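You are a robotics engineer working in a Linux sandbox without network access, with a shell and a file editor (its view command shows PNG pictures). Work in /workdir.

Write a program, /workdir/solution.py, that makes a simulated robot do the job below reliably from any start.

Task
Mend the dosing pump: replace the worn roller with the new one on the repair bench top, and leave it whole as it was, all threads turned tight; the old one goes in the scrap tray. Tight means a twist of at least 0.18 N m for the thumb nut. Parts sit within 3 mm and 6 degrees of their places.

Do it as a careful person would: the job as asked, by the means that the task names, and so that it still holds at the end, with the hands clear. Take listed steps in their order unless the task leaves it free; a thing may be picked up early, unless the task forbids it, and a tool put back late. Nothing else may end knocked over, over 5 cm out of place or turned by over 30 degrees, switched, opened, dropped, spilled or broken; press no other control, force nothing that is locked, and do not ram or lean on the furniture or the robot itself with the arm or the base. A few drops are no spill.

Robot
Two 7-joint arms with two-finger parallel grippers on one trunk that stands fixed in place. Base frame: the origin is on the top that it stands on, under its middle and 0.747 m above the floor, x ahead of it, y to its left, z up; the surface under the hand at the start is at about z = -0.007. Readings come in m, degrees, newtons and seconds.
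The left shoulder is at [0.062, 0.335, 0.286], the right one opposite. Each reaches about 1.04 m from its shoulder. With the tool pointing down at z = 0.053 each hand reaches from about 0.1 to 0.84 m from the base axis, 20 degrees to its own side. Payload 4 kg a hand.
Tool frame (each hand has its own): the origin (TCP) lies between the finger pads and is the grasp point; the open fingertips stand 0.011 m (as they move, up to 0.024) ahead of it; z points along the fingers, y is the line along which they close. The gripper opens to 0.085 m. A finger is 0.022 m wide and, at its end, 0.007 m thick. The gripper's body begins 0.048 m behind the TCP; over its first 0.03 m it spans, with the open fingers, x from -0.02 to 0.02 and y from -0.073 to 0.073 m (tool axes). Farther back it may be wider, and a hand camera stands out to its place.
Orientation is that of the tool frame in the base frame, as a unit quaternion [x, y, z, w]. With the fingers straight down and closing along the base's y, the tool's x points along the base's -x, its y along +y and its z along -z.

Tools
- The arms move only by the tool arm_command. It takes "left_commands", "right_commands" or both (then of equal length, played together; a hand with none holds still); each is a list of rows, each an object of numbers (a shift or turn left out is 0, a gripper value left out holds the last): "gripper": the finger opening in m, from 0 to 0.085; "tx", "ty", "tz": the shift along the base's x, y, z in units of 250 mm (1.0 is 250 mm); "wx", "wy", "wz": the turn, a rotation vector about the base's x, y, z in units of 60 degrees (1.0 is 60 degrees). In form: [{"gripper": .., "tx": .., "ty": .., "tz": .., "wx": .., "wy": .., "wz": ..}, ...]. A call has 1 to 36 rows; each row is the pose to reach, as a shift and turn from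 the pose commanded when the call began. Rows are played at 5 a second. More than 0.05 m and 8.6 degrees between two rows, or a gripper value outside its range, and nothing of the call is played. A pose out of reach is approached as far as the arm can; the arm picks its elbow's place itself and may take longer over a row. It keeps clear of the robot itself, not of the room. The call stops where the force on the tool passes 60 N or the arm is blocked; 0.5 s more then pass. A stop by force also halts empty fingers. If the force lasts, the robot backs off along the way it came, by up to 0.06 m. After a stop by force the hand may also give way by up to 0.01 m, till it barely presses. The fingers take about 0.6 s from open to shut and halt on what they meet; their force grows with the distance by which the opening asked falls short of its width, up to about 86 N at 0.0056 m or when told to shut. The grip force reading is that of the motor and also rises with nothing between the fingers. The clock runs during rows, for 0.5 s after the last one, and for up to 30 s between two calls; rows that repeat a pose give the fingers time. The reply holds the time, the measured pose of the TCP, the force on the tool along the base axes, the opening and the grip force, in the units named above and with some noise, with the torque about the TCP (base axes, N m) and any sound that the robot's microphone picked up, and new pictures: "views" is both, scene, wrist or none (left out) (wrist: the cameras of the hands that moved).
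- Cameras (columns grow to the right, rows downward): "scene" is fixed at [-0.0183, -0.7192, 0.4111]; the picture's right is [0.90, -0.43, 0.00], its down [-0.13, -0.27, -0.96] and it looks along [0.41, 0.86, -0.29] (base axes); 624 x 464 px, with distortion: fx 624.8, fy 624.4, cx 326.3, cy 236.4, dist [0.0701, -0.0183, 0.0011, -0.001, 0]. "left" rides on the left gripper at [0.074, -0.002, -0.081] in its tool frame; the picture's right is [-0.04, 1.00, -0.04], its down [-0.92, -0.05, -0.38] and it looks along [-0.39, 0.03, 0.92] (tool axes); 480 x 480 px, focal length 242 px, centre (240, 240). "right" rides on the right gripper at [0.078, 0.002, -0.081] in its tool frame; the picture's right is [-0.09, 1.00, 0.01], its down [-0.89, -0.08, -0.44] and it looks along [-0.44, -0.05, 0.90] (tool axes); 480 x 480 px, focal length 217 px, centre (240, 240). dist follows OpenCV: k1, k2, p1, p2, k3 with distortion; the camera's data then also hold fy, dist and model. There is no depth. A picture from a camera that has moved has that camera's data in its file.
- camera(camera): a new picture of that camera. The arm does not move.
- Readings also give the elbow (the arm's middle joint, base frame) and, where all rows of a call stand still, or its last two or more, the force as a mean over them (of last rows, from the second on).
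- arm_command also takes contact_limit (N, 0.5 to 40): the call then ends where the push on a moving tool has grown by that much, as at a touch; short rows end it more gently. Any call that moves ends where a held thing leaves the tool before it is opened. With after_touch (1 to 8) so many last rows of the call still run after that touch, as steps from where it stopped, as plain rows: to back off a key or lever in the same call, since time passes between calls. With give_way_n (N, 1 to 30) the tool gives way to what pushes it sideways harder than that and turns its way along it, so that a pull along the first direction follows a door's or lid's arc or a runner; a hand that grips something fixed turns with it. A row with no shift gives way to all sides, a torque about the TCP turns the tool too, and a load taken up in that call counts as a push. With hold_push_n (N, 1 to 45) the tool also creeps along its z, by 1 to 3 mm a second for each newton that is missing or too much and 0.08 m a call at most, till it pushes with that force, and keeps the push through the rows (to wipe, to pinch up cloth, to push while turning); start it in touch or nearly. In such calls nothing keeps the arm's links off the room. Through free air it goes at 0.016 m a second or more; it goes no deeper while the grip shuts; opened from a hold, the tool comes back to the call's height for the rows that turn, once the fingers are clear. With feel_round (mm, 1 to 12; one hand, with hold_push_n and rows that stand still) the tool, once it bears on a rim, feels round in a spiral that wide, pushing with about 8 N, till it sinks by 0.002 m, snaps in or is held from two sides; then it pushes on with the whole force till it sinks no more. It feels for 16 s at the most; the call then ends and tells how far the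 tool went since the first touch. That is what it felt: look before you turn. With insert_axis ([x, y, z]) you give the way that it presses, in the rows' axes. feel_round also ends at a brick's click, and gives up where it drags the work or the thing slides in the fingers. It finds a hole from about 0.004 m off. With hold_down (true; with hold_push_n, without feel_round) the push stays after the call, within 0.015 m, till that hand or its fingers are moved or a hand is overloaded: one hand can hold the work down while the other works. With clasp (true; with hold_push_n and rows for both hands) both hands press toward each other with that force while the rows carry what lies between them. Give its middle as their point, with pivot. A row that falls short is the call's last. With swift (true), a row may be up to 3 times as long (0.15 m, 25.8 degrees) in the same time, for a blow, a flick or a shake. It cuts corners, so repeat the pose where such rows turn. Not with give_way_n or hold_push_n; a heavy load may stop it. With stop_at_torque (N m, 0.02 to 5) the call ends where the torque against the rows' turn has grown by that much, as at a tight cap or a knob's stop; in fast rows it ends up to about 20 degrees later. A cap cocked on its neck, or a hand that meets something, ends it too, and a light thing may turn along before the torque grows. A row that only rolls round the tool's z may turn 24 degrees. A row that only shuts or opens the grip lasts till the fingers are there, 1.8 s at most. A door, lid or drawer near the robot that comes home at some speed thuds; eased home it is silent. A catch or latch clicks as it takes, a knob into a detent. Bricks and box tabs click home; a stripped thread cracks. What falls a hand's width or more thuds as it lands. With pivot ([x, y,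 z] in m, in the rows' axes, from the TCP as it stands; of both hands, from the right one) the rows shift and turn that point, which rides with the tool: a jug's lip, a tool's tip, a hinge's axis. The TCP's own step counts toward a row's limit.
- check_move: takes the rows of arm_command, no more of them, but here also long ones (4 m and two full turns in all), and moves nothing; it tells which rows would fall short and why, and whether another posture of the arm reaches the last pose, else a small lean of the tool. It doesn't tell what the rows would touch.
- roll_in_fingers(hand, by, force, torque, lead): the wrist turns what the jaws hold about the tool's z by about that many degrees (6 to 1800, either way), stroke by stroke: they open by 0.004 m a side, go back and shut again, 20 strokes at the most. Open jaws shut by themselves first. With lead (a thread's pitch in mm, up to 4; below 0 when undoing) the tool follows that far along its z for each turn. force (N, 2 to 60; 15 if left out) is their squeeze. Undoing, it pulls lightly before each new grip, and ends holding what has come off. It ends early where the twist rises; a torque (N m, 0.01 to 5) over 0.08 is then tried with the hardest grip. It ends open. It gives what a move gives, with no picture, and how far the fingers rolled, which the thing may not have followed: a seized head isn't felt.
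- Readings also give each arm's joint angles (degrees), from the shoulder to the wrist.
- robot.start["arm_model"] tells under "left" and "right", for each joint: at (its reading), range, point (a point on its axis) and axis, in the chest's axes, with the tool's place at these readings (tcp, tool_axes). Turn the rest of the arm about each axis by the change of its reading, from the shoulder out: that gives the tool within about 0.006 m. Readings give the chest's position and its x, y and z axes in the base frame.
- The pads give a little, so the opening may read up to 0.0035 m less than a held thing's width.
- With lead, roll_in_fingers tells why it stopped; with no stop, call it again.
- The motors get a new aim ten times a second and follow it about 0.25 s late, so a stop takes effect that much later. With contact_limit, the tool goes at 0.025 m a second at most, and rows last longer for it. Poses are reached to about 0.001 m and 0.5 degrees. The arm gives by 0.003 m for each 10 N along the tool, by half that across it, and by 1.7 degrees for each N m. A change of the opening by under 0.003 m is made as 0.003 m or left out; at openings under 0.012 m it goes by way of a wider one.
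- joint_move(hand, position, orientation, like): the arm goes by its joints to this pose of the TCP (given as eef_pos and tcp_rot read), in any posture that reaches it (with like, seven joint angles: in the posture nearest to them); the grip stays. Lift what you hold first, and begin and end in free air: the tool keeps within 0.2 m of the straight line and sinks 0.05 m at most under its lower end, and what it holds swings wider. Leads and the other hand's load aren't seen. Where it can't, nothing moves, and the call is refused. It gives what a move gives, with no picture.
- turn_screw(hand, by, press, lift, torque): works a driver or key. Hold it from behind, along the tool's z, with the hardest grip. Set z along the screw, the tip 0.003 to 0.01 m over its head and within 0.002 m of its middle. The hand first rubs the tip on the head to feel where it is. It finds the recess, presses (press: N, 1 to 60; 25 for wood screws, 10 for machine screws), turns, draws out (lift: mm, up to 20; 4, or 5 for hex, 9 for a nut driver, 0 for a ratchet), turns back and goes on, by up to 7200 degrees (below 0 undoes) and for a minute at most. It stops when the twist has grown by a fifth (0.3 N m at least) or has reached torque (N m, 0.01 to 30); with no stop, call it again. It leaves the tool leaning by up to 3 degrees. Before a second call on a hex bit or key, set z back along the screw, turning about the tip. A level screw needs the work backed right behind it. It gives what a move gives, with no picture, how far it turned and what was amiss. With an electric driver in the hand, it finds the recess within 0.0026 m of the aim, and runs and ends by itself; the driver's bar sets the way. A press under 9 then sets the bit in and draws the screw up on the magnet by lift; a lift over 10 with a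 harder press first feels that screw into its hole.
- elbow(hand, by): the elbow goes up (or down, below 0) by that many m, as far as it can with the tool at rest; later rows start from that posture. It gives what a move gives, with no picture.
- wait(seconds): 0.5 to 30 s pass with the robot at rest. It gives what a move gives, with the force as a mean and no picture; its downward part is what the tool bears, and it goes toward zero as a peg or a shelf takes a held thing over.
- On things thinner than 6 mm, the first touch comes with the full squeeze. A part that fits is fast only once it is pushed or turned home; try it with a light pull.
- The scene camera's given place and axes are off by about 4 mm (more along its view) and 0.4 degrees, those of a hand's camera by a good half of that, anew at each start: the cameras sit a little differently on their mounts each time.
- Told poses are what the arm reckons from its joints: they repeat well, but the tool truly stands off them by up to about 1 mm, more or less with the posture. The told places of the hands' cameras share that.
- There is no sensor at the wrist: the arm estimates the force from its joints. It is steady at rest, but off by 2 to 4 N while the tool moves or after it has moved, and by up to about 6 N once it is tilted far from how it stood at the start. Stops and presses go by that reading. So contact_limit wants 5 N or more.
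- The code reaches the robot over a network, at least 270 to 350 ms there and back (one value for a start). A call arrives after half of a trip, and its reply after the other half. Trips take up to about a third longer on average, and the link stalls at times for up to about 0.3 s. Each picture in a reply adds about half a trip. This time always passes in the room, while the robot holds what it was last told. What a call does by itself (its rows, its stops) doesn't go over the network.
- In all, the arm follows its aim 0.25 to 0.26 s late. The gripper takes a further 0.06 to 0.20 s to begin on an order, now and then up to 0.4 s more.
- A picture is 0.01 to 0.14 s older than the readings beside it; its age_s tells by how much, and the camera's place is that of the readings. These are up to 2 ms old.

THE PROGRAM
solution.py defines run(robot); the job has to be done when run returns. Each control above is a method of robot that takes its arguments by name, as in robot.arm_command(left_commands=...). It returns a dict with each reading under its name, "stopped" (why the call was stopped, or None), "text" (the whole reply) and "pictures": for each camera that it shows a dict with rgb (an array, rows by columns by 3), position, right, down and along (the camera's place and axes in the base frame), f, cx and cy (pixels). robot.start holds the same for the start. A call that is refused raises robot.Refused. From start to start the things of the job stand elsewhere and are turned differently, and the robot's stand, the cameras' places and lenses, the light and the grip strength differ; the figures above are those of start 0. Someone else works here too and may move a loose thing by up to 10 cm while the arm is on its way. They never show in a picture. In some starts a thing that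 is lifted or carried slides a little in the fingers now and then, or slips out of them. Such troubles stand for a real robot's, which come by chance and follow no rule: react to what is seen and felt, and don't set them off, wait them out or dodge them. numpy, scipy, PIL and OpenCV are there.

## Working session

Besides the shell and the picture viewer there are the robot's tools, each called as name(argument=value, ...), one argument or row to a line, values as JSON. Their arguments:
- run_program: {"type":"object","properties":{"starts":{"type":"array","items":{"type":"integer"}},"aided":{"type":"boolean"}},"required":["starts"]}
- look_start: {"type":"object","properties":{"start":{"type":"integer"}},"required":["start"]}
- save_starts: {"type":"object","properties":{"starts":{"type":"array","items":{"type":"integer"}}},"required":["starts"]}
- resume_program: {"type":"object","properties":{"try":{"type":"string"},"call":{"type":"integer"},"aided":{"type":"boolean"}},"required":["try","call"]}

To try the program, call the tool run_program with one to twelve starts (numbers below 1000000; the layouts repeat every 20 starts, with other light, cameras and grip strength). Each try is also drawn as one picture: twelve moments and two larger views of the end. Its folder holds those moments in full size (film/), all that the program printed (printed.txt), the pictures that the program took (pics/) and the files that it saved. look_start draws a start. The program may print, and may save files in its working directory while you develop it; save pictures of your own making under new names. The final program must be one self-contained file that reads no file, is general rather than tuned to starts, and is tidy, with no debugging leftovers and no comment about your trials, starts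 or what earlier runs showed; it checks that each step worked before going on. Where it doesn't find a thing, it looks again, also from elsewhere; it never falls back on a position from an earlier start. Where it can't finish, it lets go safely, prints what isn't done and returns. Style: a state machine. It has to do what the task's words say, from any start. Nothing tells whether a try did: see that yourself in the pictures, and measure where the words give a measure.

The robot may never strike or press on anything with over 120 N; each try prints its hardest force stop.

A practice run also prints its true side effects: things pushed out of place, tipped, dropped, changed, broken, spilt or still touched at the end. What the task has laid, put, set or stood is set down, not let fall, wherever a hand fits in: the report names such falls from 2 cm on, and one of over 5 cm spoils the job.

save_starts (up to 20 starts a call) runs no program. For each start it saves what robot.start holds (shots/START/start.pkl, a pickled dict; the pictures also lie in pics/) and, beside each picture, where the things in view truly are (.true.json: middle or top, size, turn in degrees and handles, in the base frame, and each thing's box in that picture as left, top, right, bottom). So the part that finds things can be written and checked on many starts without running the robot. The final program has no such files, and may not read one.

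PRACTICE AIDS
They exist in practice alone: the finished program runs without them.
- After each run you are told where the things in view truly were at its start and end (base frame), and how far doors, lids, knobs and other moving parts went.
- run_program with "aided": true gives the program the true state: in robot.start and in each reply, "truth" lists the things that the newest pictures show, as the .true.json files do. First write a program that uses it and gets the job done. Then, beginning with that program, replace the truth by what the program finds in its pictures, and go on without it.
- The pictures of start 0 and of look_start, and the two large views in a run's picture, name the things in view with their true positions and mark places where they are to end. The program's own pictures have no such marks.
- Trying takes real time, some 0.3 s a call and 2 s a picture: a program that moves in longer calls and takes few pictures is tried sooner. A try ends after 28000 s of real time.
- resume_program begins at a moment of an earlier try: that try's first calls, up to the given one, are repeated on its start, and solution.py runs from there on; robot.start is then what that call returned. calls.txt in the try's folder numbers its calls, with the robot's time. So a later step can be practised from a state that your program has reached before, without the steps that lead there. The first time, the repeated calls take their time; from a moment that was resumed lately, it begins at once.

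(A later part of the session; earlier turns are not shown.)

```bash
cd /workdir && cat src/e_arm.py src/f_bench.py
```

```text
# ----------------------------------------------------------------------------------------------------------------------
# The arms
# ----------------------------------------------------------------------------------------------------------------------

OUT_OF_REACH = "out of reach"
WIDE_OPEN = 0.085
PITCH_RANGE = (-35, 55)
WRIST = (0.0, 0.0, -0.31)
TRUNK = [Solid(0.07, -0.02, 0.1), Solid(0.035, 0.0, 1.0)] + [Solid(0.055, -0.02, 0.3, (0.062, side * 0.335))
                                                             for side in (1, -1)]


class Setback(Exception):
    """A step did not work out; it may be tried again."""


def hand_spheres(opening):
    """The gripper, its camera and the wrist as spheres (x, y, z, radius) in the tool frame."""
    half, tip = opening / 2, fingertip(opening)
    spheres = [(x, half + 0.0035, tip - back, 0.004) for x in (-0.007, 0.007) for back in (0.004, 0.014)]
    spheres += [(0, half + 0.006, tip - 0.03, 0.011), (0, half + 0.015, tip - 0.052, 0.018), (0, 0.015, -0.065, 0.022),
                (0, 0.032 + half / 2, -0.065, 0.022), (0, 0.02, -0.105, 0.04), (0.085, 0.02, -0.105, 0.03)]
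    return np.array([(x, side * y, z, radius) for x, y, z, radius in spheres for side in (1, -1)]
                    + [(0, 0, z, 0.05) for z in (-0.17, -0.24, -0.31)])


def line(start, goal, step=0.045):
    """Poses from one to another, in steps that fit a row."""
    shift, turning = goal.pos - start.pos, (goal.rot * start.rot.inv()).as_rotvec()
    count = int(max(np.linalg.norm(shift) / step, np.degrees(np.linalg.norm(turning)) / 7.8)) + 1
    return [Pose(start.pos + share * shift, Rot.from_rotvec(share * turning) * start.rot)
            for share in np.arange(1, count + 1) / count]


class Arm:
    """One arm. Its tool is the pose that it reads; its aim is the pose that it was last told, from which rows count."""

    def __init__(self, robot, hand):
        self.robot, self.hand = robot, hand
        self.side = 1 if hand == "left" else -1
        self.shoulder = np.array([0.062, 0.335 * self.side, 0.286])
        self.parked = Pose((0.2, 0.65 * self.side, 0.4), tool_rot(150 * self.side))
        self.mount = np.zeros(6)
        self.heard = ""
        self._read(robot.start)
        self._reset_aim()

    def _read(self, reply):
        self.tool = Pose(reply[self.hand + "_eef_pos"], Rot.from_quat(reply[self.hand + "_tcp_rot"]))
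        self.opening, self.joints = reply[self.hand + "_gripper_width"], reply[self.hand + "_joint angles"]
        self.elbow = np.array(reply[self.hand + "_elbow"])
        self.push, self.torque = reply[self.hand + "_force"][2], reply[self.hand + "_torque"][2]
        text = reply.get("text", "")
        self.stopped = reply.get("stopped") or (OUT_OF_REACH if OUT_OF_REACH in text else "")
        self.heard += "".join(row for row in text.splitlines() if "heard" in row)

    def _reset_aim(self):
        self.aim, self.samples = self.tool, 1

    def _refine_aim(self):
        """In free air the tool scatters round the aim, so the mean of its readings tells the aim."""
        shift, turning = self.tool.pos - self.aim.pos, (self.tool.rot * self.aim.rot.inv()).as_rotvec()
        self.samples = min(self.samples + 1, 8)
        if np.linalg.norm(shift) > 0.003 or np.linalg.norm(turning) > 0.03:
            self.samples = 1
        self.aim = Pose(self.aim.pos + shift / self.samples, Rot.from_rotvec(turning / self.samples) * self.aim.rot)

    def outward(self, point):
        return bearing(point - self.shoulder)

    def strain(self, place):
        """How far this place on the bench lies outside the ring in which the arm works at ease."""
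        return max(abs(span(place, self.shoulder) - 0.51) - 0.26, 0.0)

    def overreach(self, tool):
        """By how much the hand would be too near the shoulder or too far from it."""
        wrist = tool(WRIST)
        stretch = np.linalg.norm(wrist - self.shoulder)
        return max(stretch - 0.71, 0.28 - stretch, 0.2 - span([wrist, tool.pos], self.shoulder).min(), 0.0)

    def play(self, poses, openings=None, **options):
        """Go through these poses, each with its opening or None. Tells whether all of them were played."""
        rows = list(zip(poses, openings or [None] * len(poses)))
        for first in range(0, len(rows), 36):
            commands = []
            for pose, opening in rows[first:first + 36]:
                shift, turning = pose.pos - self.aim.pos, (pose.rot * self.aim.rot.inv()).as_rotvec(degrees=True)
                command = dict(zip(("tx", "ty", "tz", "wx", "wy", "wz"), np.r_[shift / 0.25, turning / 60].tolist()))
                commands.append(command if opening is None else {**command, "gripper": float(opening)})
            self._read(self.robot.arm_command(**{self.hand + "_commands": commands}, **options))
            if self.stopped or "hold_push_n" in options:
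                self._reset_aim()
                return False
            self.aim = pose
        return True

    def move(self, poses, openings=None):
        """Go through these poses in free air."""
        if not self.play(poses, openings):
            raise Setback("the %s arm stopped on its way: %s" % (self.hand, self.stopped))
        self._refine_aim()

    def grip(self, opening):
        self.play([self.aim], [opening])

    def feel(self, height, step=0.02, limit=6):
        """Go straight up or down to this height unless the tool meets something. Tells whether it did."""
        start, samples = self.aim, self.samples
        if self.play(line(start, start.at(height), step), contact_limit=limit):
            return False
        if "the row's line" in self.stopped:
            self.aim, self.samples = start.at(self.tool.pos[2]), samples
        return True

    def touch(self, height, beyond=0.005):
        """Go down to a touch that is expected at this height. Tells how far over it the touch came, or None."""
        early = self.aim.pos[2] > height + 0.008 and self.feel(height + 0.006)
        return self.tool.pos[2] - height if early or self.feel(height - beyond, step=0.0012) else None

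    def wound_up(self):
        """Whether the elbow has swung far aside or the arm is rolled far over, although the tool points down."""
        aside = (self.elbow - self.shoulder) @ unit(self.outward(self.tool.pos) + 90)
        rolled = max(abs(self.joints[2]), abs(self.joints[4]))
        return abs(tool_pitch(self.tool)) < 2 and (rolled > 80 or abs(aside) > 0.18)

    def adopt(self, tool):
        """Go by the joints to this pose with the fingers down, in the posture with the elbow straight up."""
        upper, fore = 0.421, 0.314
        across, rise = span(tool.pos, self.shoulder), tool(WRIST)[2] - self.shoulder[2]
        stretch = np.hypot(across, rise)
        elbow = np.arccos((stretch ** 2 - upper ** 2 - fore ** 2) / (2 * upper * fore))
        lift = np.arctan2(across, rise) - np.arcsin(fore * np.sin(elbow) / stretch)
        lift, elbow, outward = np.degrees(lift), np.degrees(elbow), self.outward(tool.pos)
        like = [-self.side * outward, lift, 0, elbow, 0, 180 - lift - elbow, -self.side * wrap(tool.yaw - outward)]
        self._read(self.robot.joint_move(hand=self.hand, position=tool.pos.tolist(), like=np.array(like).tolist(),
                                         orientation=tool.rot.as_quat().tolist()))
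        self._reset_aim()

    def roll(self, **options):
        self._read(self.robot.roll_in_fingers(hand=self.hand, **options))
        self._reset_aim()

    def view(self):
        picture = self.robot.camera(camera=self.hand)["pictures"][self.hand]
        return View(picture, self.mount, self.tool, self.opening)


# ----------------------------------------------------------------------------------------------------------------------
# The workplace: where things are, and how the working arm gets about between them and looks at them
# ----------------------------------------------------------------------------------------------------------------------

SURVEY_HEIGHT = 0.38
NEAR, FAR = 0.115, 0.27


class Place(Enum):
    PUMP = "on the pump"
    LOOSE = "loose on its pin"
    BENCH = "upright on the bench"
    TRAY = "in the scrap tray"
    ASTRAY = "astray"


class Part:
    """A part, with its seat in the pump's frame. Its pose is where it was last known to be while off the pump."""

    def __init__(self, kind, seat, place=Place.PUMP):
        self.kind, self.seat, self.place = kind, seat, place
        self.pose = None
        self.slack = 0.0

    @property
    def mounted(self):
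        return self.place in (Place.PUMP, Place.LOOSE)

    def seated(self, pump):
        return pump * Pose(self.seat + self.slack * UP)

    def seen_at(self, pose):
        """Note this pose. Of the three turns that look alike with lobes, the nearest to the last one counts."""
        if self.kind.lobes:
            change = pose.yaw - self.pose.yaw
            pose = Pose(pose.pos, pose.rot * turn(wrap(change, 120) - change), pose.scale)
        self.pose = pose


class Workplace:
    def __init__(self):
        self.lead = self.arm = self.helper = self.room = self.pump = self.tray = None
        self.nuts = [Part(NUT, stud + 0.079 * UP) for stud in STUDS]
        self.cover, self.cap, self.plate = Part(COVER, 0.074 * UP), Part(CAP, 0.108 * UP), Part(PLATE, 0.091 * UP)
        self.worn, self.new = Part(WORN, PINS[0] + 0.065 * UP), Part(ROLLER, None, Place.ASTRAY)
        self.sound = [Part(ROLLER, pin + 0.065 * UP) for pin in PINS[1:]]
        self.parts = self.nuts + [self.cover, self.cap, self.plate, self.worn, self.new] + self.sound
        self.carried = self.held = None
        self.overview = []

    # Getting about

    def standing(self, but=None):
        """The parts that are not in the hand, as far as their poses are known."""
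        return [(part, part.seated(self.pump) if part.mounted else part.pose) for part in self.parts
                if part not in (but, self.carried) and (part.mounted or part.pose is not None)]

    def clearance(self, points, pump_solids, but=None):
        """The distance from each point to the nearest thing that stands on the bench."""
        things = [(self.pump, pump_solids), (Pose((0, 0, 0)), TRUNK), (Pose(self.tray), [TRAY_BULK])]
        things += [(pose, part.kind.solids) for part, pose in self.standing(but)]
        return np.minimum(self.room.air_radius(points), distance_to(things, points))

    def awkwardness(self, tools, opening, but=None):
        """What speaks against each of these poses of the tool: reach, lack of room, lean and twist of the wrist."""
        spheres = hand_spheres(opening)
        gaps = self.clearance(np.array([tool(spheres[:, :3]) for tool in tools]), PUMP_BODY, but) - spheres[:, 3]
        twist = np.abs([wrap(tool.yaw - self.arm.outward(tool.pos)) for tool in tools])
        lean = np.abs([tool_pitch(tool) for tool in tools])
        reach = np.array([self.arm.overreach(tool) for tool in tools])
        cramp = (np.maximum(0.002 + 0.3 * spheres[:, 3] - gaps, 0) / (0.2 * spheres[:, 3])).sum(axis=1)
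        return ((reach / 0.004) ** 2 + (reach / 0.012) ** 6 + cramp + (lean > 1) + lean / 30
                + twist / 300 + np.maximum(twist - 85, 0) / 40 + np.maximum(twist - 135, 0))

    def stances(self, point, anchor, twists=range(-120, 121, 15), pitches=(-30, -20, -10, 0, 10, 20, 30, 40)):
        outward = self.arm.outward(point)
        return [tool_at(point, anchor, outward + twist, pitch) for twist in twists for pitch in pitches]

    def rest_pose(self):
        outward = self.arm.outward(self.pump.pos)
        return Pose(at_height(self.arm.shoulder + 0.42 * unit(outward), SURVEY_HEIGHT), tool_rot(outward))

    def arm_for(self, place):
        """The leading arm, unless only the other one gets at this place well."""
        return min((self.arm, self.helper), key=lambda arm: arm.strain(place) + 0.04 * (arm is not self.lead))

    def work_with(self, arm):
        """Let this arm do the work from now on, with the other out of its way."""
        if arm is not self.arm:
            self.travel(self.arm.parked)
            self.arm, self.helper = arm, self.arm

    def travel(self, goal, opening=None):
        """Go to this pose. An arm that winds itself up on the way is set straight up in the air and goes again."""
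        arm = self.arm
        try:
            arm.move(*self.route(goal, opening))
            if not arm.wound_up():
                return
        except Setback:
            if arm.stopped != OUT_OF_REACH and "robot's body" not in arm.stopped:
                raise
        arm.play(line(arm.aim, arm.aim.at(SURVEY_HEIGHT)))
        arm.adopt(self.rest_pose())
        arm.move(*self.route(goal, opening))

    def swing(self, start, goal):
        """Poses on an arc round the shoulder, without heights. A steep lean is made and undone with no twist."""
        arm = self.arm
        ends = [(wrap(tool.yaw - arm.outward(tool.pos)), tool_pitch(tool)) for tool in (start, goal)]
        leaving, arriving = ([end] + [(0, end[1]), (0, 0)] * (end[1] > 25) for end in ends)
        knots = np.array(leaving + arriving[::-1])
        turned = np.r_[0, np.cumsum(np.linalg.norm(np.diff(knots, axis=0), axis=1) + 1e-6)]
        count = int(max(span(start.pos, goal.pos) / 0.03, turned[-1] / 7.5)) + 2
        twists, pitches = (np.interp(np.linspace(0, turned[-1], count), turned, angles) for angles in knots.T)
        reaches = np.linspace(span(start.pos, arm.shoulder), span(goal.pos, arm.shoulder), count)
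        outwards = np.linspace(arm.outward(start.pos), arm.outward(goal.pos), count)
        return [Pose(arm.shoulder + reach * unit(outward), tool_rot(outward + twist, pitch))
                for reach, outward, twist, pitch in zip(reaches, outwards, twists, pitches)]

    def route(self, goal, opening):
        """Poses and openings on the way to this pose, no higher than need be. Where it is cramped they end over it."""
        start = self.arm.aim
        way = self.swing(start, goal)
        least = self.least_heights(way, max(self.arm.opening, opening or 0))
        last = max(goal.pos[2], least[-1])
        least = ndimage.maximum_filter1d(least, 3)
        heights = np.minimum(np.maximum.accumulate(np.r_[start.pos[2], least])[1:],
                             np.maximum.accumulate(np.r_[last, least[::-1]])[:0:-1])
        index = np.arange(len(way))
        heights = np.max([heights - 0.03 * np.abs(index - k) for k in index], axis=1)
        corners = [start] + [pose.at(height) for pose, height in zip(way, heights)] + [goal.at(last)]
        poses = [pose for a, b in zip(corners, corners[1:]) for pose in line(a, b)]
        return poses, [None] * (len(poses) - 2) + [opening] * 2

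    def least_heights(self, tools, opening):
        """For each of these poses, the height of the TCP from which on the hand and its load are clear of things."""
        if self.room is None:
            return np.full(len(tools), Room.TALLEST + 0.04)
        spheres = hand_spheres(opening)
        if self.carried:
            corners = self.held(self.carried.kind.corners[::7])
            spheres = np.vstack([spheres, np.c_[corners, np.full(len(corners), 0.003)]])
        levels = self.pump.pos[2] + np.arange(0.04, SURVEY_HEIGHT, 0.008)
        points = np.array([tool.at(0)(spheres[:, :3]) for tool in tools])[:, None] + levels[:, None, None] * UP
        gaps = np.minimum(self.clearance(points, PUMP_BULK), points[..., 2] - self.pump.pos[2] - 0.01) - spheres[:, 3]
        wrists = np.array([tool.at(0)(WRIST) for tool in tools])[:, None] + levels[:, None] * UP
        folded = np.linalg.norm(wrists - self.arm.shoulder, axis=-1) < 0.255
        return np.where((gaps.min(axis=-1) < 0.01) | folded, levels + 0.008, levels[0]).max(axis=1)

    def way_to_deck(self):
        """The helper's way to a pose just over a corner of the pump, in which it leans away from the working hand."""
        other = copy(self)
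        other.arm = helper = self.helper
        choices = [(tool_at(self.pump(spot), (0.011, 0, fingertip(0)), self.pump.yaw + bearing(spot) + skew, -35), skew)
                   for spot in PRESS_SPOTS for skew in range(-40, 41, 10)]
        tools, skews = zip(*[(tool, skew) for tool, skew in choices
                             if helper.side * wrap(tool.yaw - helper.outward(tool.pos)) > 75])
        tool = tools[np.argmin(other.awkwardness([tool.raised(0.004) for tool in tools], 0) + np.square(skews) / 400)]
        way, _ = other.route(Pose(tool((0, 0, -0.12)), tool.rot), 0.0)
        return [helper.aim] + way + line(way[-1], tool.raised(0.012), 0.02)

    def free_spots(self, part, count):
        """Places on the bare bench where this part can wait, the best first."""
        cells = at_height((0, 0), self.pump.pos[2]) + self.room.cells.reshape(-1, 3) * (1, 1, 0)
        radius, reach = part.kind.radius * self.pump.scale, span(cells, self.lead.shoulder)
        lacks = [radius + 0.045 - self.room.bare_radius(cells), 0.13 - self.room.air_radius(cells + 0.12 * UP),
                 0.17 + radius - span(cells, self.pump.pos), 0.11 + radius - span(cells, self.tray),
                 0.22 - span(cells, (0, 0)), 0.37 - reach, reach - 0.62,
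                 np.abs(span(cells, self.arm.shoulder) - 0.5) - 0.13]
        lacks += [0.04 + radius + other.kind.radius - span(cells, pose.pos) for other, pose in self.standing(part)]
        cost = span(cells, self.pump.pos) + 0.3 * np.abs(reach - 0.5) + 20 * np.maximum(lacks, 0).sum(axis=0)
        spots = []
        for _ in range(count):
            spots.append(cells[np.argmin(cost)])
            cost[span(cells, spots[-1]) < 0.035] = np.inf
        return spots

    # Looking

    def look(self, point, distance=NEAR, twist=0, pitch=0):
        """Take a picture of this point, with the wrist twisted and the tool pitched about as asked."""
        twists, pitches = range(twist - 90, twist + 91, 15), range(-20, 51, 10)
        tools = self.stances(point, (0.045, 0, distance), twists, pitches)
        astray = [abs(t - twist) / 30 + abs(p - pitch) / 4 for t in twists for p in pitches]
        awkward = (self.awkwardness(tools, WIDE_OPEN) if self.room
                   else np.array([600 * self.arm.overreach(tool) for tool in tools]))
        self.travel(tools[np.argmin(awkward + astray)], WIDE_OPEN)
        return self.arm.view()

    def look_at_pump(self, distance=NEAR, twist=0, pitch=0):
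        return self.look(self.pump(0.075 * UP), distance, twist, pitch)

    def pump_outlines(self, pump, slacks):
        """The pump as its pose is told by: the nuts that are on it, the ends of the tube and the deck."""
        nuts = [(pump * Pose(nut.seat + slack * UP), NUT.solids, NUT.shade if nut.place is Place.PUMP else None)
                for nut, slack in zip(self.nuts, slacks) if nut.mounted]
        cover = [(self.cover.seated(pump), COVER.solids, None)] * self.cover.mounted
        return nuts + cover + [(pump, FITTINGS, None), (pump, TUBE_ENDS, "warm shade"), (pump, DECK, "green shade")]

    def measure_pump(self, views, top=None):
        """Fit the pump's pose and scale, how far its nuts stand off their seats, and the camera's mount."""
        def unpack(values):
            return Pose(values[:3] - values[4] * PUMP_HEIGHT * UP, turn(values[3]), values[4]), values[5:8]

        guess = np.r_[self.pump(PUMP_HEIGHT * UP), self.pump.yaw, self.pump.scale, [nut.slack for nut in self.nuts],
                      self.arm.mount]
        spread = [0.01, 0.01, 0.01, 5, 0.05] + [0.001] * 3 + [0.002, 0.002, 0.005] + [0.004] * 3
        if top is not None:
            guess[2], spread[2] = top, 0.0001
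        values, support = fit_outlines(views, lambda trial: (self.pump_outlines(*unpack(trial)), trial[8:]),
                                       guess, spread, (8, 6, 4, 2, 2))
        if min(support[-2:]) < 0.7:
            raise Setback("the pump's outline is not where it was expected")
        self.pump, slacks = unpack(values)
        self.arm.mount[:] = values[8:]
        for nut, slack in zip(self.nuts, slacks):
            nut.slack = slack

    def spot_pump(self, views, radius):
        bench = self.pump.pos[2]
        foot = spot_pump(views, spot_pump(views, self.pump.pos, radius, 0.01), 0.02, 0.002)
        rough = Pose(at_height(foot, bench), None, self.pump.scale)
        self.pump = rough.turned(spot_pump_yaw(views, rough))

    def see_pump(self):
        """Find the pump anew, as it may have shifted, and return the picture."""
        def place(values):
            return Pose(at_height(values, self.pump.pos[2]), turn(values[2]), self.pump.scale)

        slacks = [nut.slack for nut in self.nuts]
        for twist in (0, 45, -45):
            view = self.look_at_pump(twist=twist)
            values, support = fit_outlines([view], lambda trial: (self.pump_outlines(place(trial), slacks), None),
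                                           (*self.pump.pos[:2], self.pump.yaw), (0.01, 0.01, 5), (12, 8, 4, 2, 2))
            if min(support[-2:]) > 0.7:
                self.pump = place(values)
                return view
            self.spot_pump([self.look_at_pump(FAR, side) for side in (-60, 60)], 0.2)
        raise Setback("the pump is not to be seen")

    def see_tray(self):
        self.tray = at_height(self.tray, self.pump.pos[2])
        views = []
        for distance, twist in ((0.17, 0), (FAR, -60), (FAR, 60)):
            views.append(self.look(self.tray, distance, twist))
            found = spot_tray(views, self.tray, 0.2)
            if found is not None:
                self.tray = found
                return views[-1]
        raise Setback("the scrap tray is not to be seen")

    def unclaimed(self, part, middles):
        """Whether the other parts leave room for the middle of this one at each of these places."""
        return distance_to([(pose, other.kind.solids) for other, pose in self.standing(part)], middles) > 0.005

    def candidates(self, part, views, centre, radius):
        """Where the views show something like the middle of this part, the likeliest first."""
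        kind, pump = part.kind, self.pump
        bench = grid(at_height(centre, pump.pos[2]), radius, 0.004).reshape(-1, 3)
        on_pump = span(bench, pump.pos) < DECK[0].radius * pump.scale
        middles = np.vstack([bench[~on_pump] + z * UP for z in np.arange(0.01, kind.middle[2] + 0.006, 0.012)]
                            + [bench[on_pump] + z * pump.scale * UP for z in np.arange(0.072, 0.13, 0.01)])
        score = blob_score(views, kind, pump.scale, middles) * self.unclaimed(part, middles)
        in_the_open = self.room.by_bench(middles) & (span(middles, pump.pos) > PUMP_RADIUS)
        merit = score * np.where(in_the_open, 1.0, 0.7) / (1 + span(middles, centre))
        found = []
        while len(found) < 40 and score.max() > 0.2:
            found.append(np.argmax(score))
            score *= span(middles, middles[found[-1]]) > 0.02
        return [middles[index] for index in sorted(found, key=lambda index: -merit[index])]

    def make_out(self, part, views, middle):
        """The pose of a part that lies any way up with its middle near this point, or None if there is none."""
        kind, pump = part.kind, self.pump
        on_pump = middle[2] > pump.pos[2] + 0.05
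        leaning = min(span(middle, pump.pos) - PUMP_RADIUS, span(middle, self.tray) - 0.075) < kind.radius
        if kind.lobes:
            ways = [(yaw, 0) for yaw in range(0, 120, 15)]
        else:
            ways = [(0, 0)] + [(yaw, kind.lying_tilt) for yaw in range(0, 360, 30)] + [(0, 180)] * (kind is NUT)
        guesses = [centred(kind, pump.scale, middle, Rot.from_euler("ZY", way, degrees=True)) for way in ways]
        screens = [] if on_pump else [(pump, DECK + TUBE_ENDS, None)]
        fits = []
        for guess in guesses:
            if not on_pump:
                pose, support = fit_part(views, kind, guess.raised(pump.pos[2] - lowest(kind, guess)), screens)
                fits.append((pose, support + 0.05 + 0.03 * (pose.tilt < 1)))
            if leaning:
                fits.append(fit_part(views, kind, guess, screens, 0.008, 15.0))
        pose, support = max(fits, key=lambda fit: fit[1] * self.unclaimed(part, fit[0](kind.middle)))
        return pose if support > 0.72 else None

    def examine(self, part, place):
        """Look closely from three sides for a part at about this place. Tells whether it is there."""
        views = [self.look(place, NEAR, twist, pitch) for twist, pitch in ((-70, 20), (0, 0), (70, 20))]
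        for middle in self.candidates(part, views, place, 0.04)[:3]:
            pose = self.make_out(part, views, middle)
            if pose is not None:
                if part is self.cap and pose.tilt > 45:
                    end_on = wrap(bearing(pose.axis) - self.arm.outward(middle), 180)
                    views.append(self.look(middle, NEAR, round(end_on), 50))
                part.seen_at(cap_way_up(views, pose) if part is self.cap else pose)
                return True
        return False

    def stands(self, part):
        """Look whether the part stands upright on the bench where it is thought to."""
        guess = Pose(at_height(part.pose.pos, self.pump.pos[2]), turn(part.pose.yaw), self.pump.scale)
        views = [self.look(guess.pos + 0.02 * UP)]
        if part.kind.lobes:
            guess = Pose(guess.pos, turn(lobe_yaw(views, part.kind, fit_part(views, part.kind, guess)[0])), guess.scale)
        pose, support = fit_part(views, part.kind, guess)
        if part is self.cap:
            pose = cap_way_up(views, pose)
        if support < 0.6 or span(pose.pos, guess.pos) > 0.004 or pose.tilt > 90:
            return False
        part.seen_at(pose)
        return True

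    def find(self, part):
        """Find a part that is astray: first round where it was last, then all over the bench."""
        last = self.pump.pos if part.pose is None else at_height(part.pose.pos, self.pump.pos[2])
        views, tried = self.overview if part.pose is None else [], []
        round_pump = [self.pump.pos + 0.25 * unit(self.arm.outward(self.pump.pos) + angle) for angle in (90, 0, -90)]
        for point in [None] * bool(views) + [last, self.pump.pos] + round_pump:
            if point is not None:
                self.work_with(self.arm_for(point))
                views = [self.look(point + 0.05 * UP, FAR, twist, 10) for twist in (80, 0, -80)]
            fresh = [place for place in self.candidates(part, views, last, 0.55)
                     if self.arm_for(place).strain(place) < 0.1 and all(span(place, other) > 0.015 for other in tried)]
            for place in fresh[:3]:
                tried.append(place)
                self.work_with(self.arm_for(place))
                if self.examine(part, place):
                    return
        raise Setback("the %s is not to be seen" % part.kind.name)
```

```bash
cd /workdir && cat src/g_job.py
```

```text
# ----------------------------------------------------------------------------------------------------------------------
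# The job
# ----------------------------------------------------------------------------------------------------------------------

SWING = 84
TIGHT = 0.3
HOLDING_FORCE = 30
SEAT_TOLERANCE = 0.003
SAFE_TILT = 8
TRIES_PER_STEP = 12


class State(Enum):
    SURVEY = auto()
    MEASURE = auto()
    NEXT_STEP = auto()
    GRIP_ON_PUMP = auto()
    UNSCREW = auto()
    UNSNAP = auto()
    HOLD_DOWN = auto()
    DRAW_OFF = auto()
    SEEK = auto()
    PICK_UP = auto()
    SET_DOWN = auto()
    SCRAP = auto()
    FIT = auto()
    SCREW_ON = auto()
    TIGHTEN = auto()
    BACK_OFF = auto()
    INSPECT = auto()
    WITHDRAW = auto()
    END = auto()


# The states in which the fingers may be round a part that the hand does not carry.
HANDS_ON = (State.GRIP_ON_PUMP, State.UNSCREW, State.UNSNAP, State.HOLD_DOWN, State.DRAW_OFF, State.PICK_UP,
            State.SCREW_ON, State.TIGHTEN)


class Job(Workplace):
    """The state machine. Each state has a method of its name, which returns the next state or raises a Setback."""

    def __init__(self, robot):
        super().__init__()
        self.robot = robot
        self.arms = [Arm(robot, "left"), Arm(robot, "right")]
        taken_off = self.nuts + [self.cover, self.cap, self.plate]
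        self.steps = ([(part, Place.BENCH) for part in [self.new] + taken_off] + [(self.worn, Place.TRAY)]
                      + [(part, Place.PUMP) for part in [self.new] + taken_off[::-1]])
        self.part = self.goal = None
        self.tries = self.misses = self.inspections = 0

    def run(self):
        state = State.SURVEY
        while state is not State.END:
            try:
                state = getattr(self, state.name.lower())()
            except (Setback, self.robot.Refused) as trouble:
                print("%s: %s" % (state.name, trouble))
                state = self.recover(state)
        undone = ["the %s is not %s" % (part.kind.name, goal.value) for part, goal in self.steps]
        print("Not done: " + "; ".join(undone) if undone else "The pump is mended and the worn roller is scrapped.")

    def recover(self, state):
        """The state to go on with after a setback in this one."""
        self.tries += 1
        if state is State.WITHDRAW:
            return State.END
        if self.carried and not self.holds():
            self.carried.pose, self.carried = (self.arm.tool * self.held).at(self.pump.pos[2]), None
        if state in HANDS_ON and not self.carried:
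            return State.BACK_OFF
        if self.tries > TRIES_PER_STEP:
            return State.WITHDRAW
        if state in (State.SURVEY, State.MEASURE):
            return State.SURVEY
        return State.SET_DOWN if self.carried else State.NEXT_STEP

    # Gripping

    @property
    def width(self):
        return self.part.kind.width * self.pump.scale

    def holds(self):
        return abs(self.arm.opening - self.width) < 0.003

    def squeeze(self):
        self.arm.grip(0.0 if self.part.kind is CAP else self.width - 0.006)
        if not self.holds():
            raise Setback("the fingers did not get the %s" % self.part.kind.name)

    def let_go(self):
        self.carried = None
        self.arm.grip(min(max(self.arm.opening + 0.004, self.width + 0.012), WIDE_OPEN))
        self.arm.move(line(self.arm.aim, self.arm.aim.raised(0.025), 0.01))

    def straddle(self, tool):
        """Bring the open fingers down round the part."""
        self.travel(tool.raised(0.025), self.width + 0.014)
        if self.arm.feel(tool.pos[2], limit=8) and self.arm.tool.pos[2] > tool.pos[2] + 0.004:
            raise Setback("the fingers met something beside the %s" % self.part.kind.name)

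    def feel_top(self, top):
        """Touch a top that is expected within 0.008 of this point with the shut fingers, and return its height."""
        tool = tool_at(top + 0.004 * UP, (0, 0, fingertip(0)), self.arm.outward(top))
        self.travel(tool.raised(0.012), 0.0)
        over = self.arm.touch(tool.pos[2], beyond=0.016)
        self.arm.move(line(self.arm.aim, tool.raised(0.02)))
        if over is None:
            raise Setback("nothing was felt where a top was seen")
        return top[2] + 0.004 + over

    def pump_heading(self, point, yaw):
        """The heading for a grip on the pump. Only along the rotor's rim is there room beside a roller."""
        outward = self.arm.outward(point)
        if self.part.kind in (ROLLER, WORN):
            return outward + wrap(bearing(point - self.pump.pos) - outward, 180)
        if yaw is None:
            return outward
        return yaw if abs(wrap(yaw - outward)) < 110 else outward + wrap(yaw - outward, 120)

    def grip_pose(self, slack=0.0, twist=0.0):
        """The tool's pose for holding the part on the pump, so far over its seat."""
        point = self.pump(self.part.seat + (self.part.kind.hold + slack) * UP)
        return tool_at(point, (0, 0, fingertip(self.width)), self.pump_heading(point, None) + twist)

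    def turn_nut(self, slack, strokes):
        """Spin the nut up its thread with a light grip, or down it for strokes below 0. Returns its new slack."""
        way = np.sign(strokes)
        twists = way * np.linspace(-SWING, SWING, 8)
        poses, openings = [], []
        for _ in range(abs(strokes)):
            after = np.clip(slack + way * THREAD_LEAD * 2 * SWING / 360, 0, THREAD_LENGTH)
            turning = after if way > 0 else after - 0.0008
            poses += [self.grip_pose(slack, twists[0])] + [self.grip_pose(turning, twist) for twist in twists[1:]]
            poses += poses[-1:] * 2 + [self.grip_pose(after, twist) for twist in (*twists[-2::-1], twists[0])]
            openings += [self.width - 0.003] * 9 + [self.width + 0.008] * 9
            slack = after
        if not self.arm.play(poses, openings):
            raise Setback("turning the thumb nut was stopped: " + self.arm.stopped)
        return slack

    def carry_on(self, pose):
        """Note that the part, at this pose, is in the hand."""
        self.carried, self.held = self.part, self.arm.aim.inverse() * pose
        self.part.place, self.part.pose = Place.ASTRAY, pose

    def delivery(self):
        """The state that takes the part in the hand toward its goal."""
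        if not self.holds():
            raise Setback("the %s slipped out of the fingers" % self.part.kind.name)
        if self.arm is not self.lead:
            return State.SET_DOWN
        if self.goal is Place.TRAY:
            return State.SCRAP
        return State.FIT if self.goal is Place.PUMP and self.held.tilt > 178 else State.SET_DOWN

    # States

    def survey(self):
        """Look over the bench from both sides, find the pump, and choose the arm that has more room to work in."""
        self.room, self.overview = None, []
        for arm in self.arms:
            arm.move(line(arm.aim, arm.aim.at(max(arm.aim.pos[2], SURVEY_HEIGHT))))
        ahead = WORK_AREA[0] - 0.03 + 0.1 * np.sin(2 * self.tries)
        for arm in sorted(self.arms, key=lambda arm: arm.side * arm.tool.pos[1]):
            arm.adopt(Pose((ahead, 0.3 * arm.side, SURVEY_HEIGHT), tool_rot(90 * arm.side)))
        for arm in self.arms:
            poses = line(arm.aim, Pose((ahead, 0.25 * arm.side, SURVEY_HEIGHT), tool_rot(90 * arm.side, -10)))
            arm.move(poses, [WIDE_OPEN] * len(poses))
            self.overview.append(arm.view())
        foot = spot_pump(self.overview, WORK_AREA, 0.4, 0.01)
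        room = Room(self.overview, foot)

        def merit(arm):
            own_side = span(room.cells, (0.8 * foot[0], (foot[1] + 2 * arm.shoulder[1]) / 3)) < 0.2
            return (room.bare[own_side] > 0).mean() - 1.5 * abs(span(foot, arm.shoulder) - 0.33)

        self.helper, self.arm = sorted(self.arms, key=merit)
        self.helper.move(line(self.helper.aim, self.helper.parked))
        self.lead, self.pump = self.arm, Pose(foot)
        return State.MEASURE

    def measure(self):
        """Measure the pump by sight and touch, find the scrap tray, and map the bench."""
        arm = self.arm
        far = [self.look_at_pump(FAR, twist * arm.side, 10) for twist in (115, 40, -40, -115)]
        self.spot_pump(far, 0.1)
        self.measure_pump(far)
        self.overview += far
        self.tray = spot_tray(self.overview, at_height(WORK_AREA, self.pump.pos[2]), 0.6)
        if self.tray is None:
            raise Setback("the scrap tray is not to be seen")
        self.room = Room([view for view in self.overview if view.mount is arm.mount], self.pump.pos, self.tray)
        near = [self.look_at_pump(NEAR, twist * arm.side, pitch)
                for twist, pitch in ((-85, 0), (-30, 20), (85, 0), (0, 0))]
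        self.measure_pump(far + near)
        self.measure_pump(far + near, self.feel_top(self.pump(PUMP_HEIGHT * UP)))
        touched = self.pump
        self.see_pump()
        if span(touched.pos, self.pump.pos) > 0.005:
            raise Setback("the pump was moved while it was measured")
        self.tries = 0
        return State.NEXT_STEP

    def next_step(self):
        if self.steps and self.steps[0][0].place is self.steps[0][1]:
            self.steps.pop(0)
            self.tries = 0
        if not self.steps:
            return State.INSPECT
        if self.tries > TRIES_PER_STEP:
            return State.WITHDRAW
        self.part, self.goal = self.steps[0]
        if self.part.place is not Place.ASTRAY:
            self.work_with(self.lead if self.part.mounted else self.arm_for(self.part.pose.pos))
        if self.goal is Place.TRAY and self.arm is self.lead:
            self.see_tray()
        return State.GRIP_ON_PUMP if self.part.mounted else State.SEEK

    def grip_on_pump(self):
        part = self.part
        view = self.see_pump()
        if part is self.worn:
            tops = np.array(PINS)[:, None] + ring(0.007, 12) + 0.09 * UP
            wear = np.median(mean_seen([view], WORN.shade, self.pump(tops)), axis=1)
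            if wear.max() - np.median(wear) < 12:
                raise Setback("no roller looks worn")
            for roller, index in zip(self.sound + [self.worn], np.argsort(wear)):
                roller.seat = at_height(PINS[index], roller.seat[2])
            self.new.seat = self.worn.seat
        if part.kind is NUT:
            self.straddle(self.grip_pose(part.slack, -SWING))
            return State.UNSCREW
        self.straddle(self.grip_pose(twist=80 * self.arm.side * (part is self.cap)))
        self.squeeze()
        return State.UNSNAP if part is self.cap else State.DRAW_OFF

    def unscrew(self):
        """Ease the nut loose, then spin it until it follows a light pull."""
        arm, nut = self.arm, self.part
        start = arm.aim
        self.squeeze()
        nut.place = Place.LOOSE
        arm.play([start.turned(angle) for angle in range(3, 16, 3)])
        for strokes in (16, 2, 2, 2, 4):
            arm.grip(self.width + 0.008)
            arm.move(line(arm.aim, self.grip_pose(nut.slack, -SWING)))
            nut.slack = self.turn_nut(nut.slack, strokes)
            self.squeeze()
            height = arm.tool.pos[2]
            arm.play([arm.aim.raised(0.004)])
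            if arm.tool.pos[2] > height + 0.0025:
                nut.slack += 0.004 / self.pump.scale
                return State.DRAW_OFF
            arm.play([arm.aim.raised(-0.004)])
        raise Setback("the thumb nut does not come off")

    def unsnap(self):
        return State.DRAW_OFF if self.pull(0.002) else State.HOLD_DOWN

    def hold_down(self):
        """The cap holds faster than the pump is heavy, so pull it while the other hand presses on the deck."""
        helper, way = self.helper, self.way_to_deck()
        try:
            helper.move(way, [0.0] * len(way))
            touched = helper.touch(way[-1].pos[2] - 0.012, beyond=0.008) is not None
            for _ in range(8):
                if touched and helper.push < HOLDING_FORCE:
                    helper.play([Pose(helper.aim.pos + 0.0012 * (helper.aim.axis - UP), helper.aim.rot)])
            if touched and self.pull(0.004):
                return State.DRAW_OFF
        finally:
            nearest = np.argmin([np.linalg.norm(pose.pos - helper.aim.pos) for pose in way])
            helper.play(line(helper.aim, way[nearest], 0.006) + way[:nearest][::-1])
        raise Setback("the shaft cap does not come off")

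    def pull(self, rise):
        """Pull on the cap harder and harder, until the hand rises so far. Tells whether the pump stayed behind."""
        arm, start, height = self.arm, self.arm.aim, self.arm.tool.pos[2]
        while arm.tool.pos[2] < height + rise and arm.push > -45:
            if not arm.play(line(arm.aim, arm.aim.raised(0.003), 0.002)):
                break
        if arm.push < -7:
            arm.play(line(arm.aim, start, 0.002))
            return False
        self.cap.slack = (arm.aim.pos[2] - start.pos[2]) / self.pump.scale
        return True

    def draw_off(self):
        """Draw the gripped part straight up off its pin, unless it catches."""
        arm, part = self.arm, self.part
        start = arm.aim
        self.carry_on(part.seated(self.pump))
        clear = start.pos[2] + part.kind.entry * self.pump.scale + 0.01
        caught = arm.feel(start.pos[2] + 0.008, 0.002, 15) or arm.feel(clear, 0.003, 15)
        if self.holds() and (caught or arm.push < -12):
            arm.play(line(arm.aim, start, 0.003))
            part.place = Place.LOOSE if part.kind is NUT else Place.PUMP
            part.slack = min(part.slack, THREAD_LENGTH)
            self.carried = None
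            raise Setback("the %s does not come off" % part.kind.name)
        part.slack = 0.0
        return self.delivery()

    def seek(self):
        """Make sure where a part is that is off the pump."""
        part, pump = self.part, self.pump
        if part.place is Place.BENCH and self.stands(part):
            return State.PICK_UP
        part.place = Place.ASTRAY
        self.find(part)
        foot, upright = pump.inverse()(part.pose.pos), part.pose.tilt < 10
        if upright and part.seat is not None and span(foot, part.seat) < 0.003 and foot[2] < part.seat[2] + 0.003:
            part.place = Place.LOOSE
        elif part.pose.tilt < 1 and foot[2] < 0.002 and span(foot, (0, 0)) > 0.09 + part.kind.radius:
            part.place = Place.BENCH
        return State.NEXT_STEP if part.place in (Place.LOOSE, self.goal) else State.PICK_UP

    def pick_up(self):
        """Take the part from where it was seen, in a grip that can stand it up. After a miss the grip is varied."""
        arm, part, kind, pose = self.arm, self.part, self.part.kind, self.part.pose
        tools, costs = [], []
        for way in [pose] + [flipped(kind, pose)] * (kind is ROLLER):
            for tool in self.grips(way):
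                tools.append((tool, way))
                tilt = 0 if kind is WORN else self.righting(tool.inverse() * way)[1]
                costs.append(tilt / 8 + 2 * (tilt > SAFE_TILT))
        costs += self.awkwardness([tool for tool, _ in tools], self.width + 0.014, part)
        tool, pose = tools[np.argmin(costs + self.misses * np.random.default_rng(self.misses).random(len(tools)))]
        self.misses += 1
        self.straddle(tool)
        self.squeeze()
        self.misses = 0
        self.carry_on(pose)
        arm.move(line(arm.aim, arm.aim.raised(0.02), 0.008))
        return self.delivery()

    def grips(self, pose):
        """The tool's poses for gripping the part at this pose, with the fingertips just clear of the ground."""
        kind = self.part.kind
        point = pose((kind.hold + kind.height) / 2 * UP)
        tip = fingertip(self.width)
        anchor = (0, 0, tip - pose.scale * (kind.height - kind.hold) / 2)
        if 10 < pose.tilt < 170:
            twists = wrap(bearing(pose.axis) - self.arm.outward(point) + np.array([0, 180]))
            tools = self.stances(point, anchor, twists, range(PITCH_RANGE[0], PITCH_RANGE[1] + 1, 5))
        else:
            tools = self.stances(point, anchor, pitches=(*PITCH_RANGE, -20, -10, 0, 10, 20, 30, 40))
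        corners = [(x, 0, tip) for x in (-0.011, 0.011)]
        return [tool.raised(max(lowest(kind, pose) + 0.0015 - tool(corners)[:, 2].min(), 0)) for tool in tools]

    @staticmethod
    def righting(held):
        """The tool's pitch that brings a part held like this nearest to upright, and the tilt that is left."""
        wanted = np.degrees(np.arctan2(held.axis[0], -held.axis[2]))
        pitch = min((np.clip(wanted, *PITCH_RANGE), *PITCH_RANGE), key=lambda pitch: abs(wrap(wanted - pitch)))
        return pitch, abs(wrap(wanted - pitch))

    def lowering(self, place, pitches):
        """The tool's poses in which the part in the hand just rests on the ground at this place."""
        kind = self.part.kind
        tools = self.stances(place, self.held(kind.middle), range(-90, 91, 15), pitches)
        return [tool.raised(place[2] - lowest(kind, tool * self.held)) for tool in tools]

    def lay(self, tools, costs=0.0):
        """Set the part down by touch, with the tool in the best of these poses, and let go of it."""
        tool = tools[np.argmin(self.awkwardness(tools, self.width + 0.012) + costs)]
        self.travel(tool.raised(0.015))
        self.delivery()
        over = self.arm.touch(tool.pos[2], beyond=0.012)
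        if over is None or over > 0.008:
            self.room.avoid(tool.pos)
            raise Setback("the %s found no ground where it was to be set down" % self.part.kind.name)
        self.part.pose = tool * self.held
        self.let_go()

    def set_down(self):
        """Stand the part on a free spot. If one turn of the wrist can't right it, lay it ready for a second one."""
        part = self.part
        pitch, tilt = self.righting(self.held)
        spots = self.free_spots(part, 1 if abs(pitch) < 5 else 20)
        if tilt > SAFE_TILT:
            again = [tool for spot in spots for tool in self.lowering(spot, [sum(PITCH_RANGE) - pitch])]
            pitch -= np.sign(pitch) * max(part.kind.lying_tilt - tilt, 0)
            self.lay([tool for spot in spots for tool in self.lowering(spot, [pitch])],
                     self.awkwardness(again, self.width + 0.014))
            raise Setback("the %s takes another grip to be stood up" % part.kind.name)
        self.lay([tool for spot in spots for tool in self.lowering(spot, [pitch])])
        if not self.stands(part):
            raise Setback("the %s does not stand where it was set down" % part.kind.name)
        part.place = Place.BENCH
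        self.tries += 1
        return State.NEXT_STEP

    def scrap(self):
        self.lay(self.lowering(self.tray + TRAY_FLOOR * UP, range(-20, 56, 5)))
        view = self.see_tray()
        found = self.candidates(self.worn, [view], self.tray, 0.1)
        if not found or span(found[0], self.tray) > 0.055:
            raise Setback("the worn roller is not seen in the scrap tray")
        self.worn.place = Place.TRAY
        return State.NEXT_STEP

    def fit(self):
        """Lower the part onto its pin, feeling for the way in, and let go only when it is down on its seat."""
        arm, part, kind = self.arm, self.part, self.part.kind
        part.slack = THREAD_LENGTH if kind is NUT else 0.0
        seat = part.seated(self.pump)
        yaw = arm.aim.yaw + seat.yaw - (arm.aim * self.held).yaw if kind.lobes else None
        home = tool_at(seat.pos, self.held.pos, self.pump_heading(seat.pos, yaw))
        above = home.raised(kind.entry * seat.scale + 0.005)
        self.travel(above)
        self.delivery()
        arm.heard = ""
        seated = not arm.feel(above.pos[2]) and self.work_in(home) and (kind is not CAP or self.press_home())
        if not seated or not self.holds():
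            arm.feel(above.pos[2] + 0.01, limit=30)
            raise Setback("the %s does not go onto its seat" % kind.name)
        self.let_go()
        part.place, part.pose = Place.LOOSE if kind is NUT else Place.PUMP, seat
        if not self.looks_seated(part, self.see_pump()):
            part.place = Place.ASTRAY
            raise Setback("the %s is not seen on its seat" % kind.name)
        return State.SCREW_ON if kind is NUT else State.NEXT_STEP

    def work_in(self, home):
        """Lower the part, and wherever it catches try the next remedy. Tells whether it came to rest at its seat."""
        arm = self.arm

        def wiggle():
            pressed = arm.aim.raised(-0.0015)
            arm.play([Pose(pressed.pos + offset, pressed.rot) for offset in (*ring(0.0006, 5), *ring(0.0011, 8), 0)])

        def twist():
            pressed, most = arm.aim.raised(-0.0015), 0.2 / span(self.part.kind.lobes[0].a, (0, 0))
            arm.play([pressed.turned(most * np.sin(phase)) for phase in np.linspace(0, 2 * np.pi, 36)],
                     stop_at_torque=0.25)

        def feel_round():
            arm.play([arm.aim] * 5, hold_push_n=10, feel_round=3)

        for remedy in [wiggle, feel_round] + [twist] * bool(self.part.kind.lobes) + [None]:
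            touched = arm.feel(home.pos[2] - 0.007, 0.0015)
            if arm.tool.pos[2] < home.pos[2] + SEAT_TOLERANCE or not remedy or not self.holds():
                return touched and arm.tool.pos[2] < home.pos[2] + SEAT_TOLERANCE
            remedy()

    def press_home(self):
        """Press the cap on harder and harder, through the give of the arm, until it snaps. Tells whether it did."""
        arm = self.arm
        while "snap" not in arm.heard and arm.push < 47 and arm.aim.pos[2] > arm.tool.pos[2] - 0.04 and self.holds():
            if not arm.play(line(arm.aim, arm.aim.raised(-min(0.005, (53 - arm.push) / 3300)), 0.002)):
                break
        arm.play(line(arm.aim, arm.aim.at(arm.tool.pos[2]), 0.006))
        return "snap" in arm.heard

    def looks_seated(self, part, view):
        seat = part.seated(self.pump)
        pose, support = fit_part([view], part.kind, seat)
        return part is self.cover or support > 0.45 and span(pose.pos, seat.pos) < SEAT_TOLERANCE

    def screw_on(self):
        """Spin the nut down all but its last turn, then roll it in the fingers until the twist rises."""
        arm, nut = self.arm, self.part
        top = nut.seated(self.pump)(NUT_TOP * UP)
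        nut.slack += (self.feel_top(top) - top[2]) / self.pump.scale
        self.straddle(self.grip_pose(nut.slack, SWING))
        turns = min(nut.slack, THREAD_LENGTH) / THREAD_LEAD - 1
        nut.slack = self.turn_nut(nut.slack, -max(round(turns * 180 / SWING), 0))
        for _ in range(5):
            arm.move(line(arm.aim, self.grip_pose(nut.slack, SWING)))
            arm.roll(by=900, lead=1000 * THREAD_LEAD, torque=TIGHT)
            if "twist" in arm.stopped:
                return State.TIGHTEN
            nut.slack = max(nut.slack - 2.5 * THREAD_LEAD, 0.0)
        raise Setback("the thumb nut does not come down on its seat")

    def tighten(self):
        """Prove the nut tight with a new grip: the twist must grow by more than is asked, as its reading is noisy."""
        arm, nut = self.arm, self.part
        for _ in range(3):
            arm.move(line(arm.aim, self.grip_pose()))
            arm.grip(0.0)
            arm.play([arm.aim.turned(-angle) for angle in range(2, 22, 2)], stop_at_torque=TIGHT)
            if "torque" in arm.stopped and self.holds():
                nut.place, nut.slack = Place.PUMP, 0.0
                self.let_go()
                self.see_pump()
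                return State.NEXT_STEP
            arm.grip(self.width + 0.008)
        raise Setback("the thumb nut does not come tight")

    def back_off(self):
        self.let_go()
        return State.NEXT_STEP

    def inspect(self):
        """Check from all round that every nut is down on the cover."""
        views = [self.look_at_pump(NEAR, twist, pitch) for twist, pitch in ((-85, 20), (0, 20), (85, 20))]
        self.measure_pump(views, self.pump(PUMP_HEIGHT * UP)[2])
        for nut in self.nuts:
            if nut.slack > SEAT_TOLERANCE:
                nut.place = Place.LOOSE
                self.steps.append((nut, Place.PUMP))
        self.inspections += 1
        return State.NEXT_STEP if self.steps and self.inspections < 3 else State.WITHDRAW

    def withdraw(self):
        """Set down what the hand still holds, and take it clear of the work."""
        if self.carried:
            self.lay(self.lowering(self.free_spots(self.part, 1)[0], [tool_pitch(self.arm.aim)]))
        if self.room:
            self.travel(self.rest_pose(), WIDE_OPEN)
        return State.END


def run(robot):
    Job(robot).run()
```

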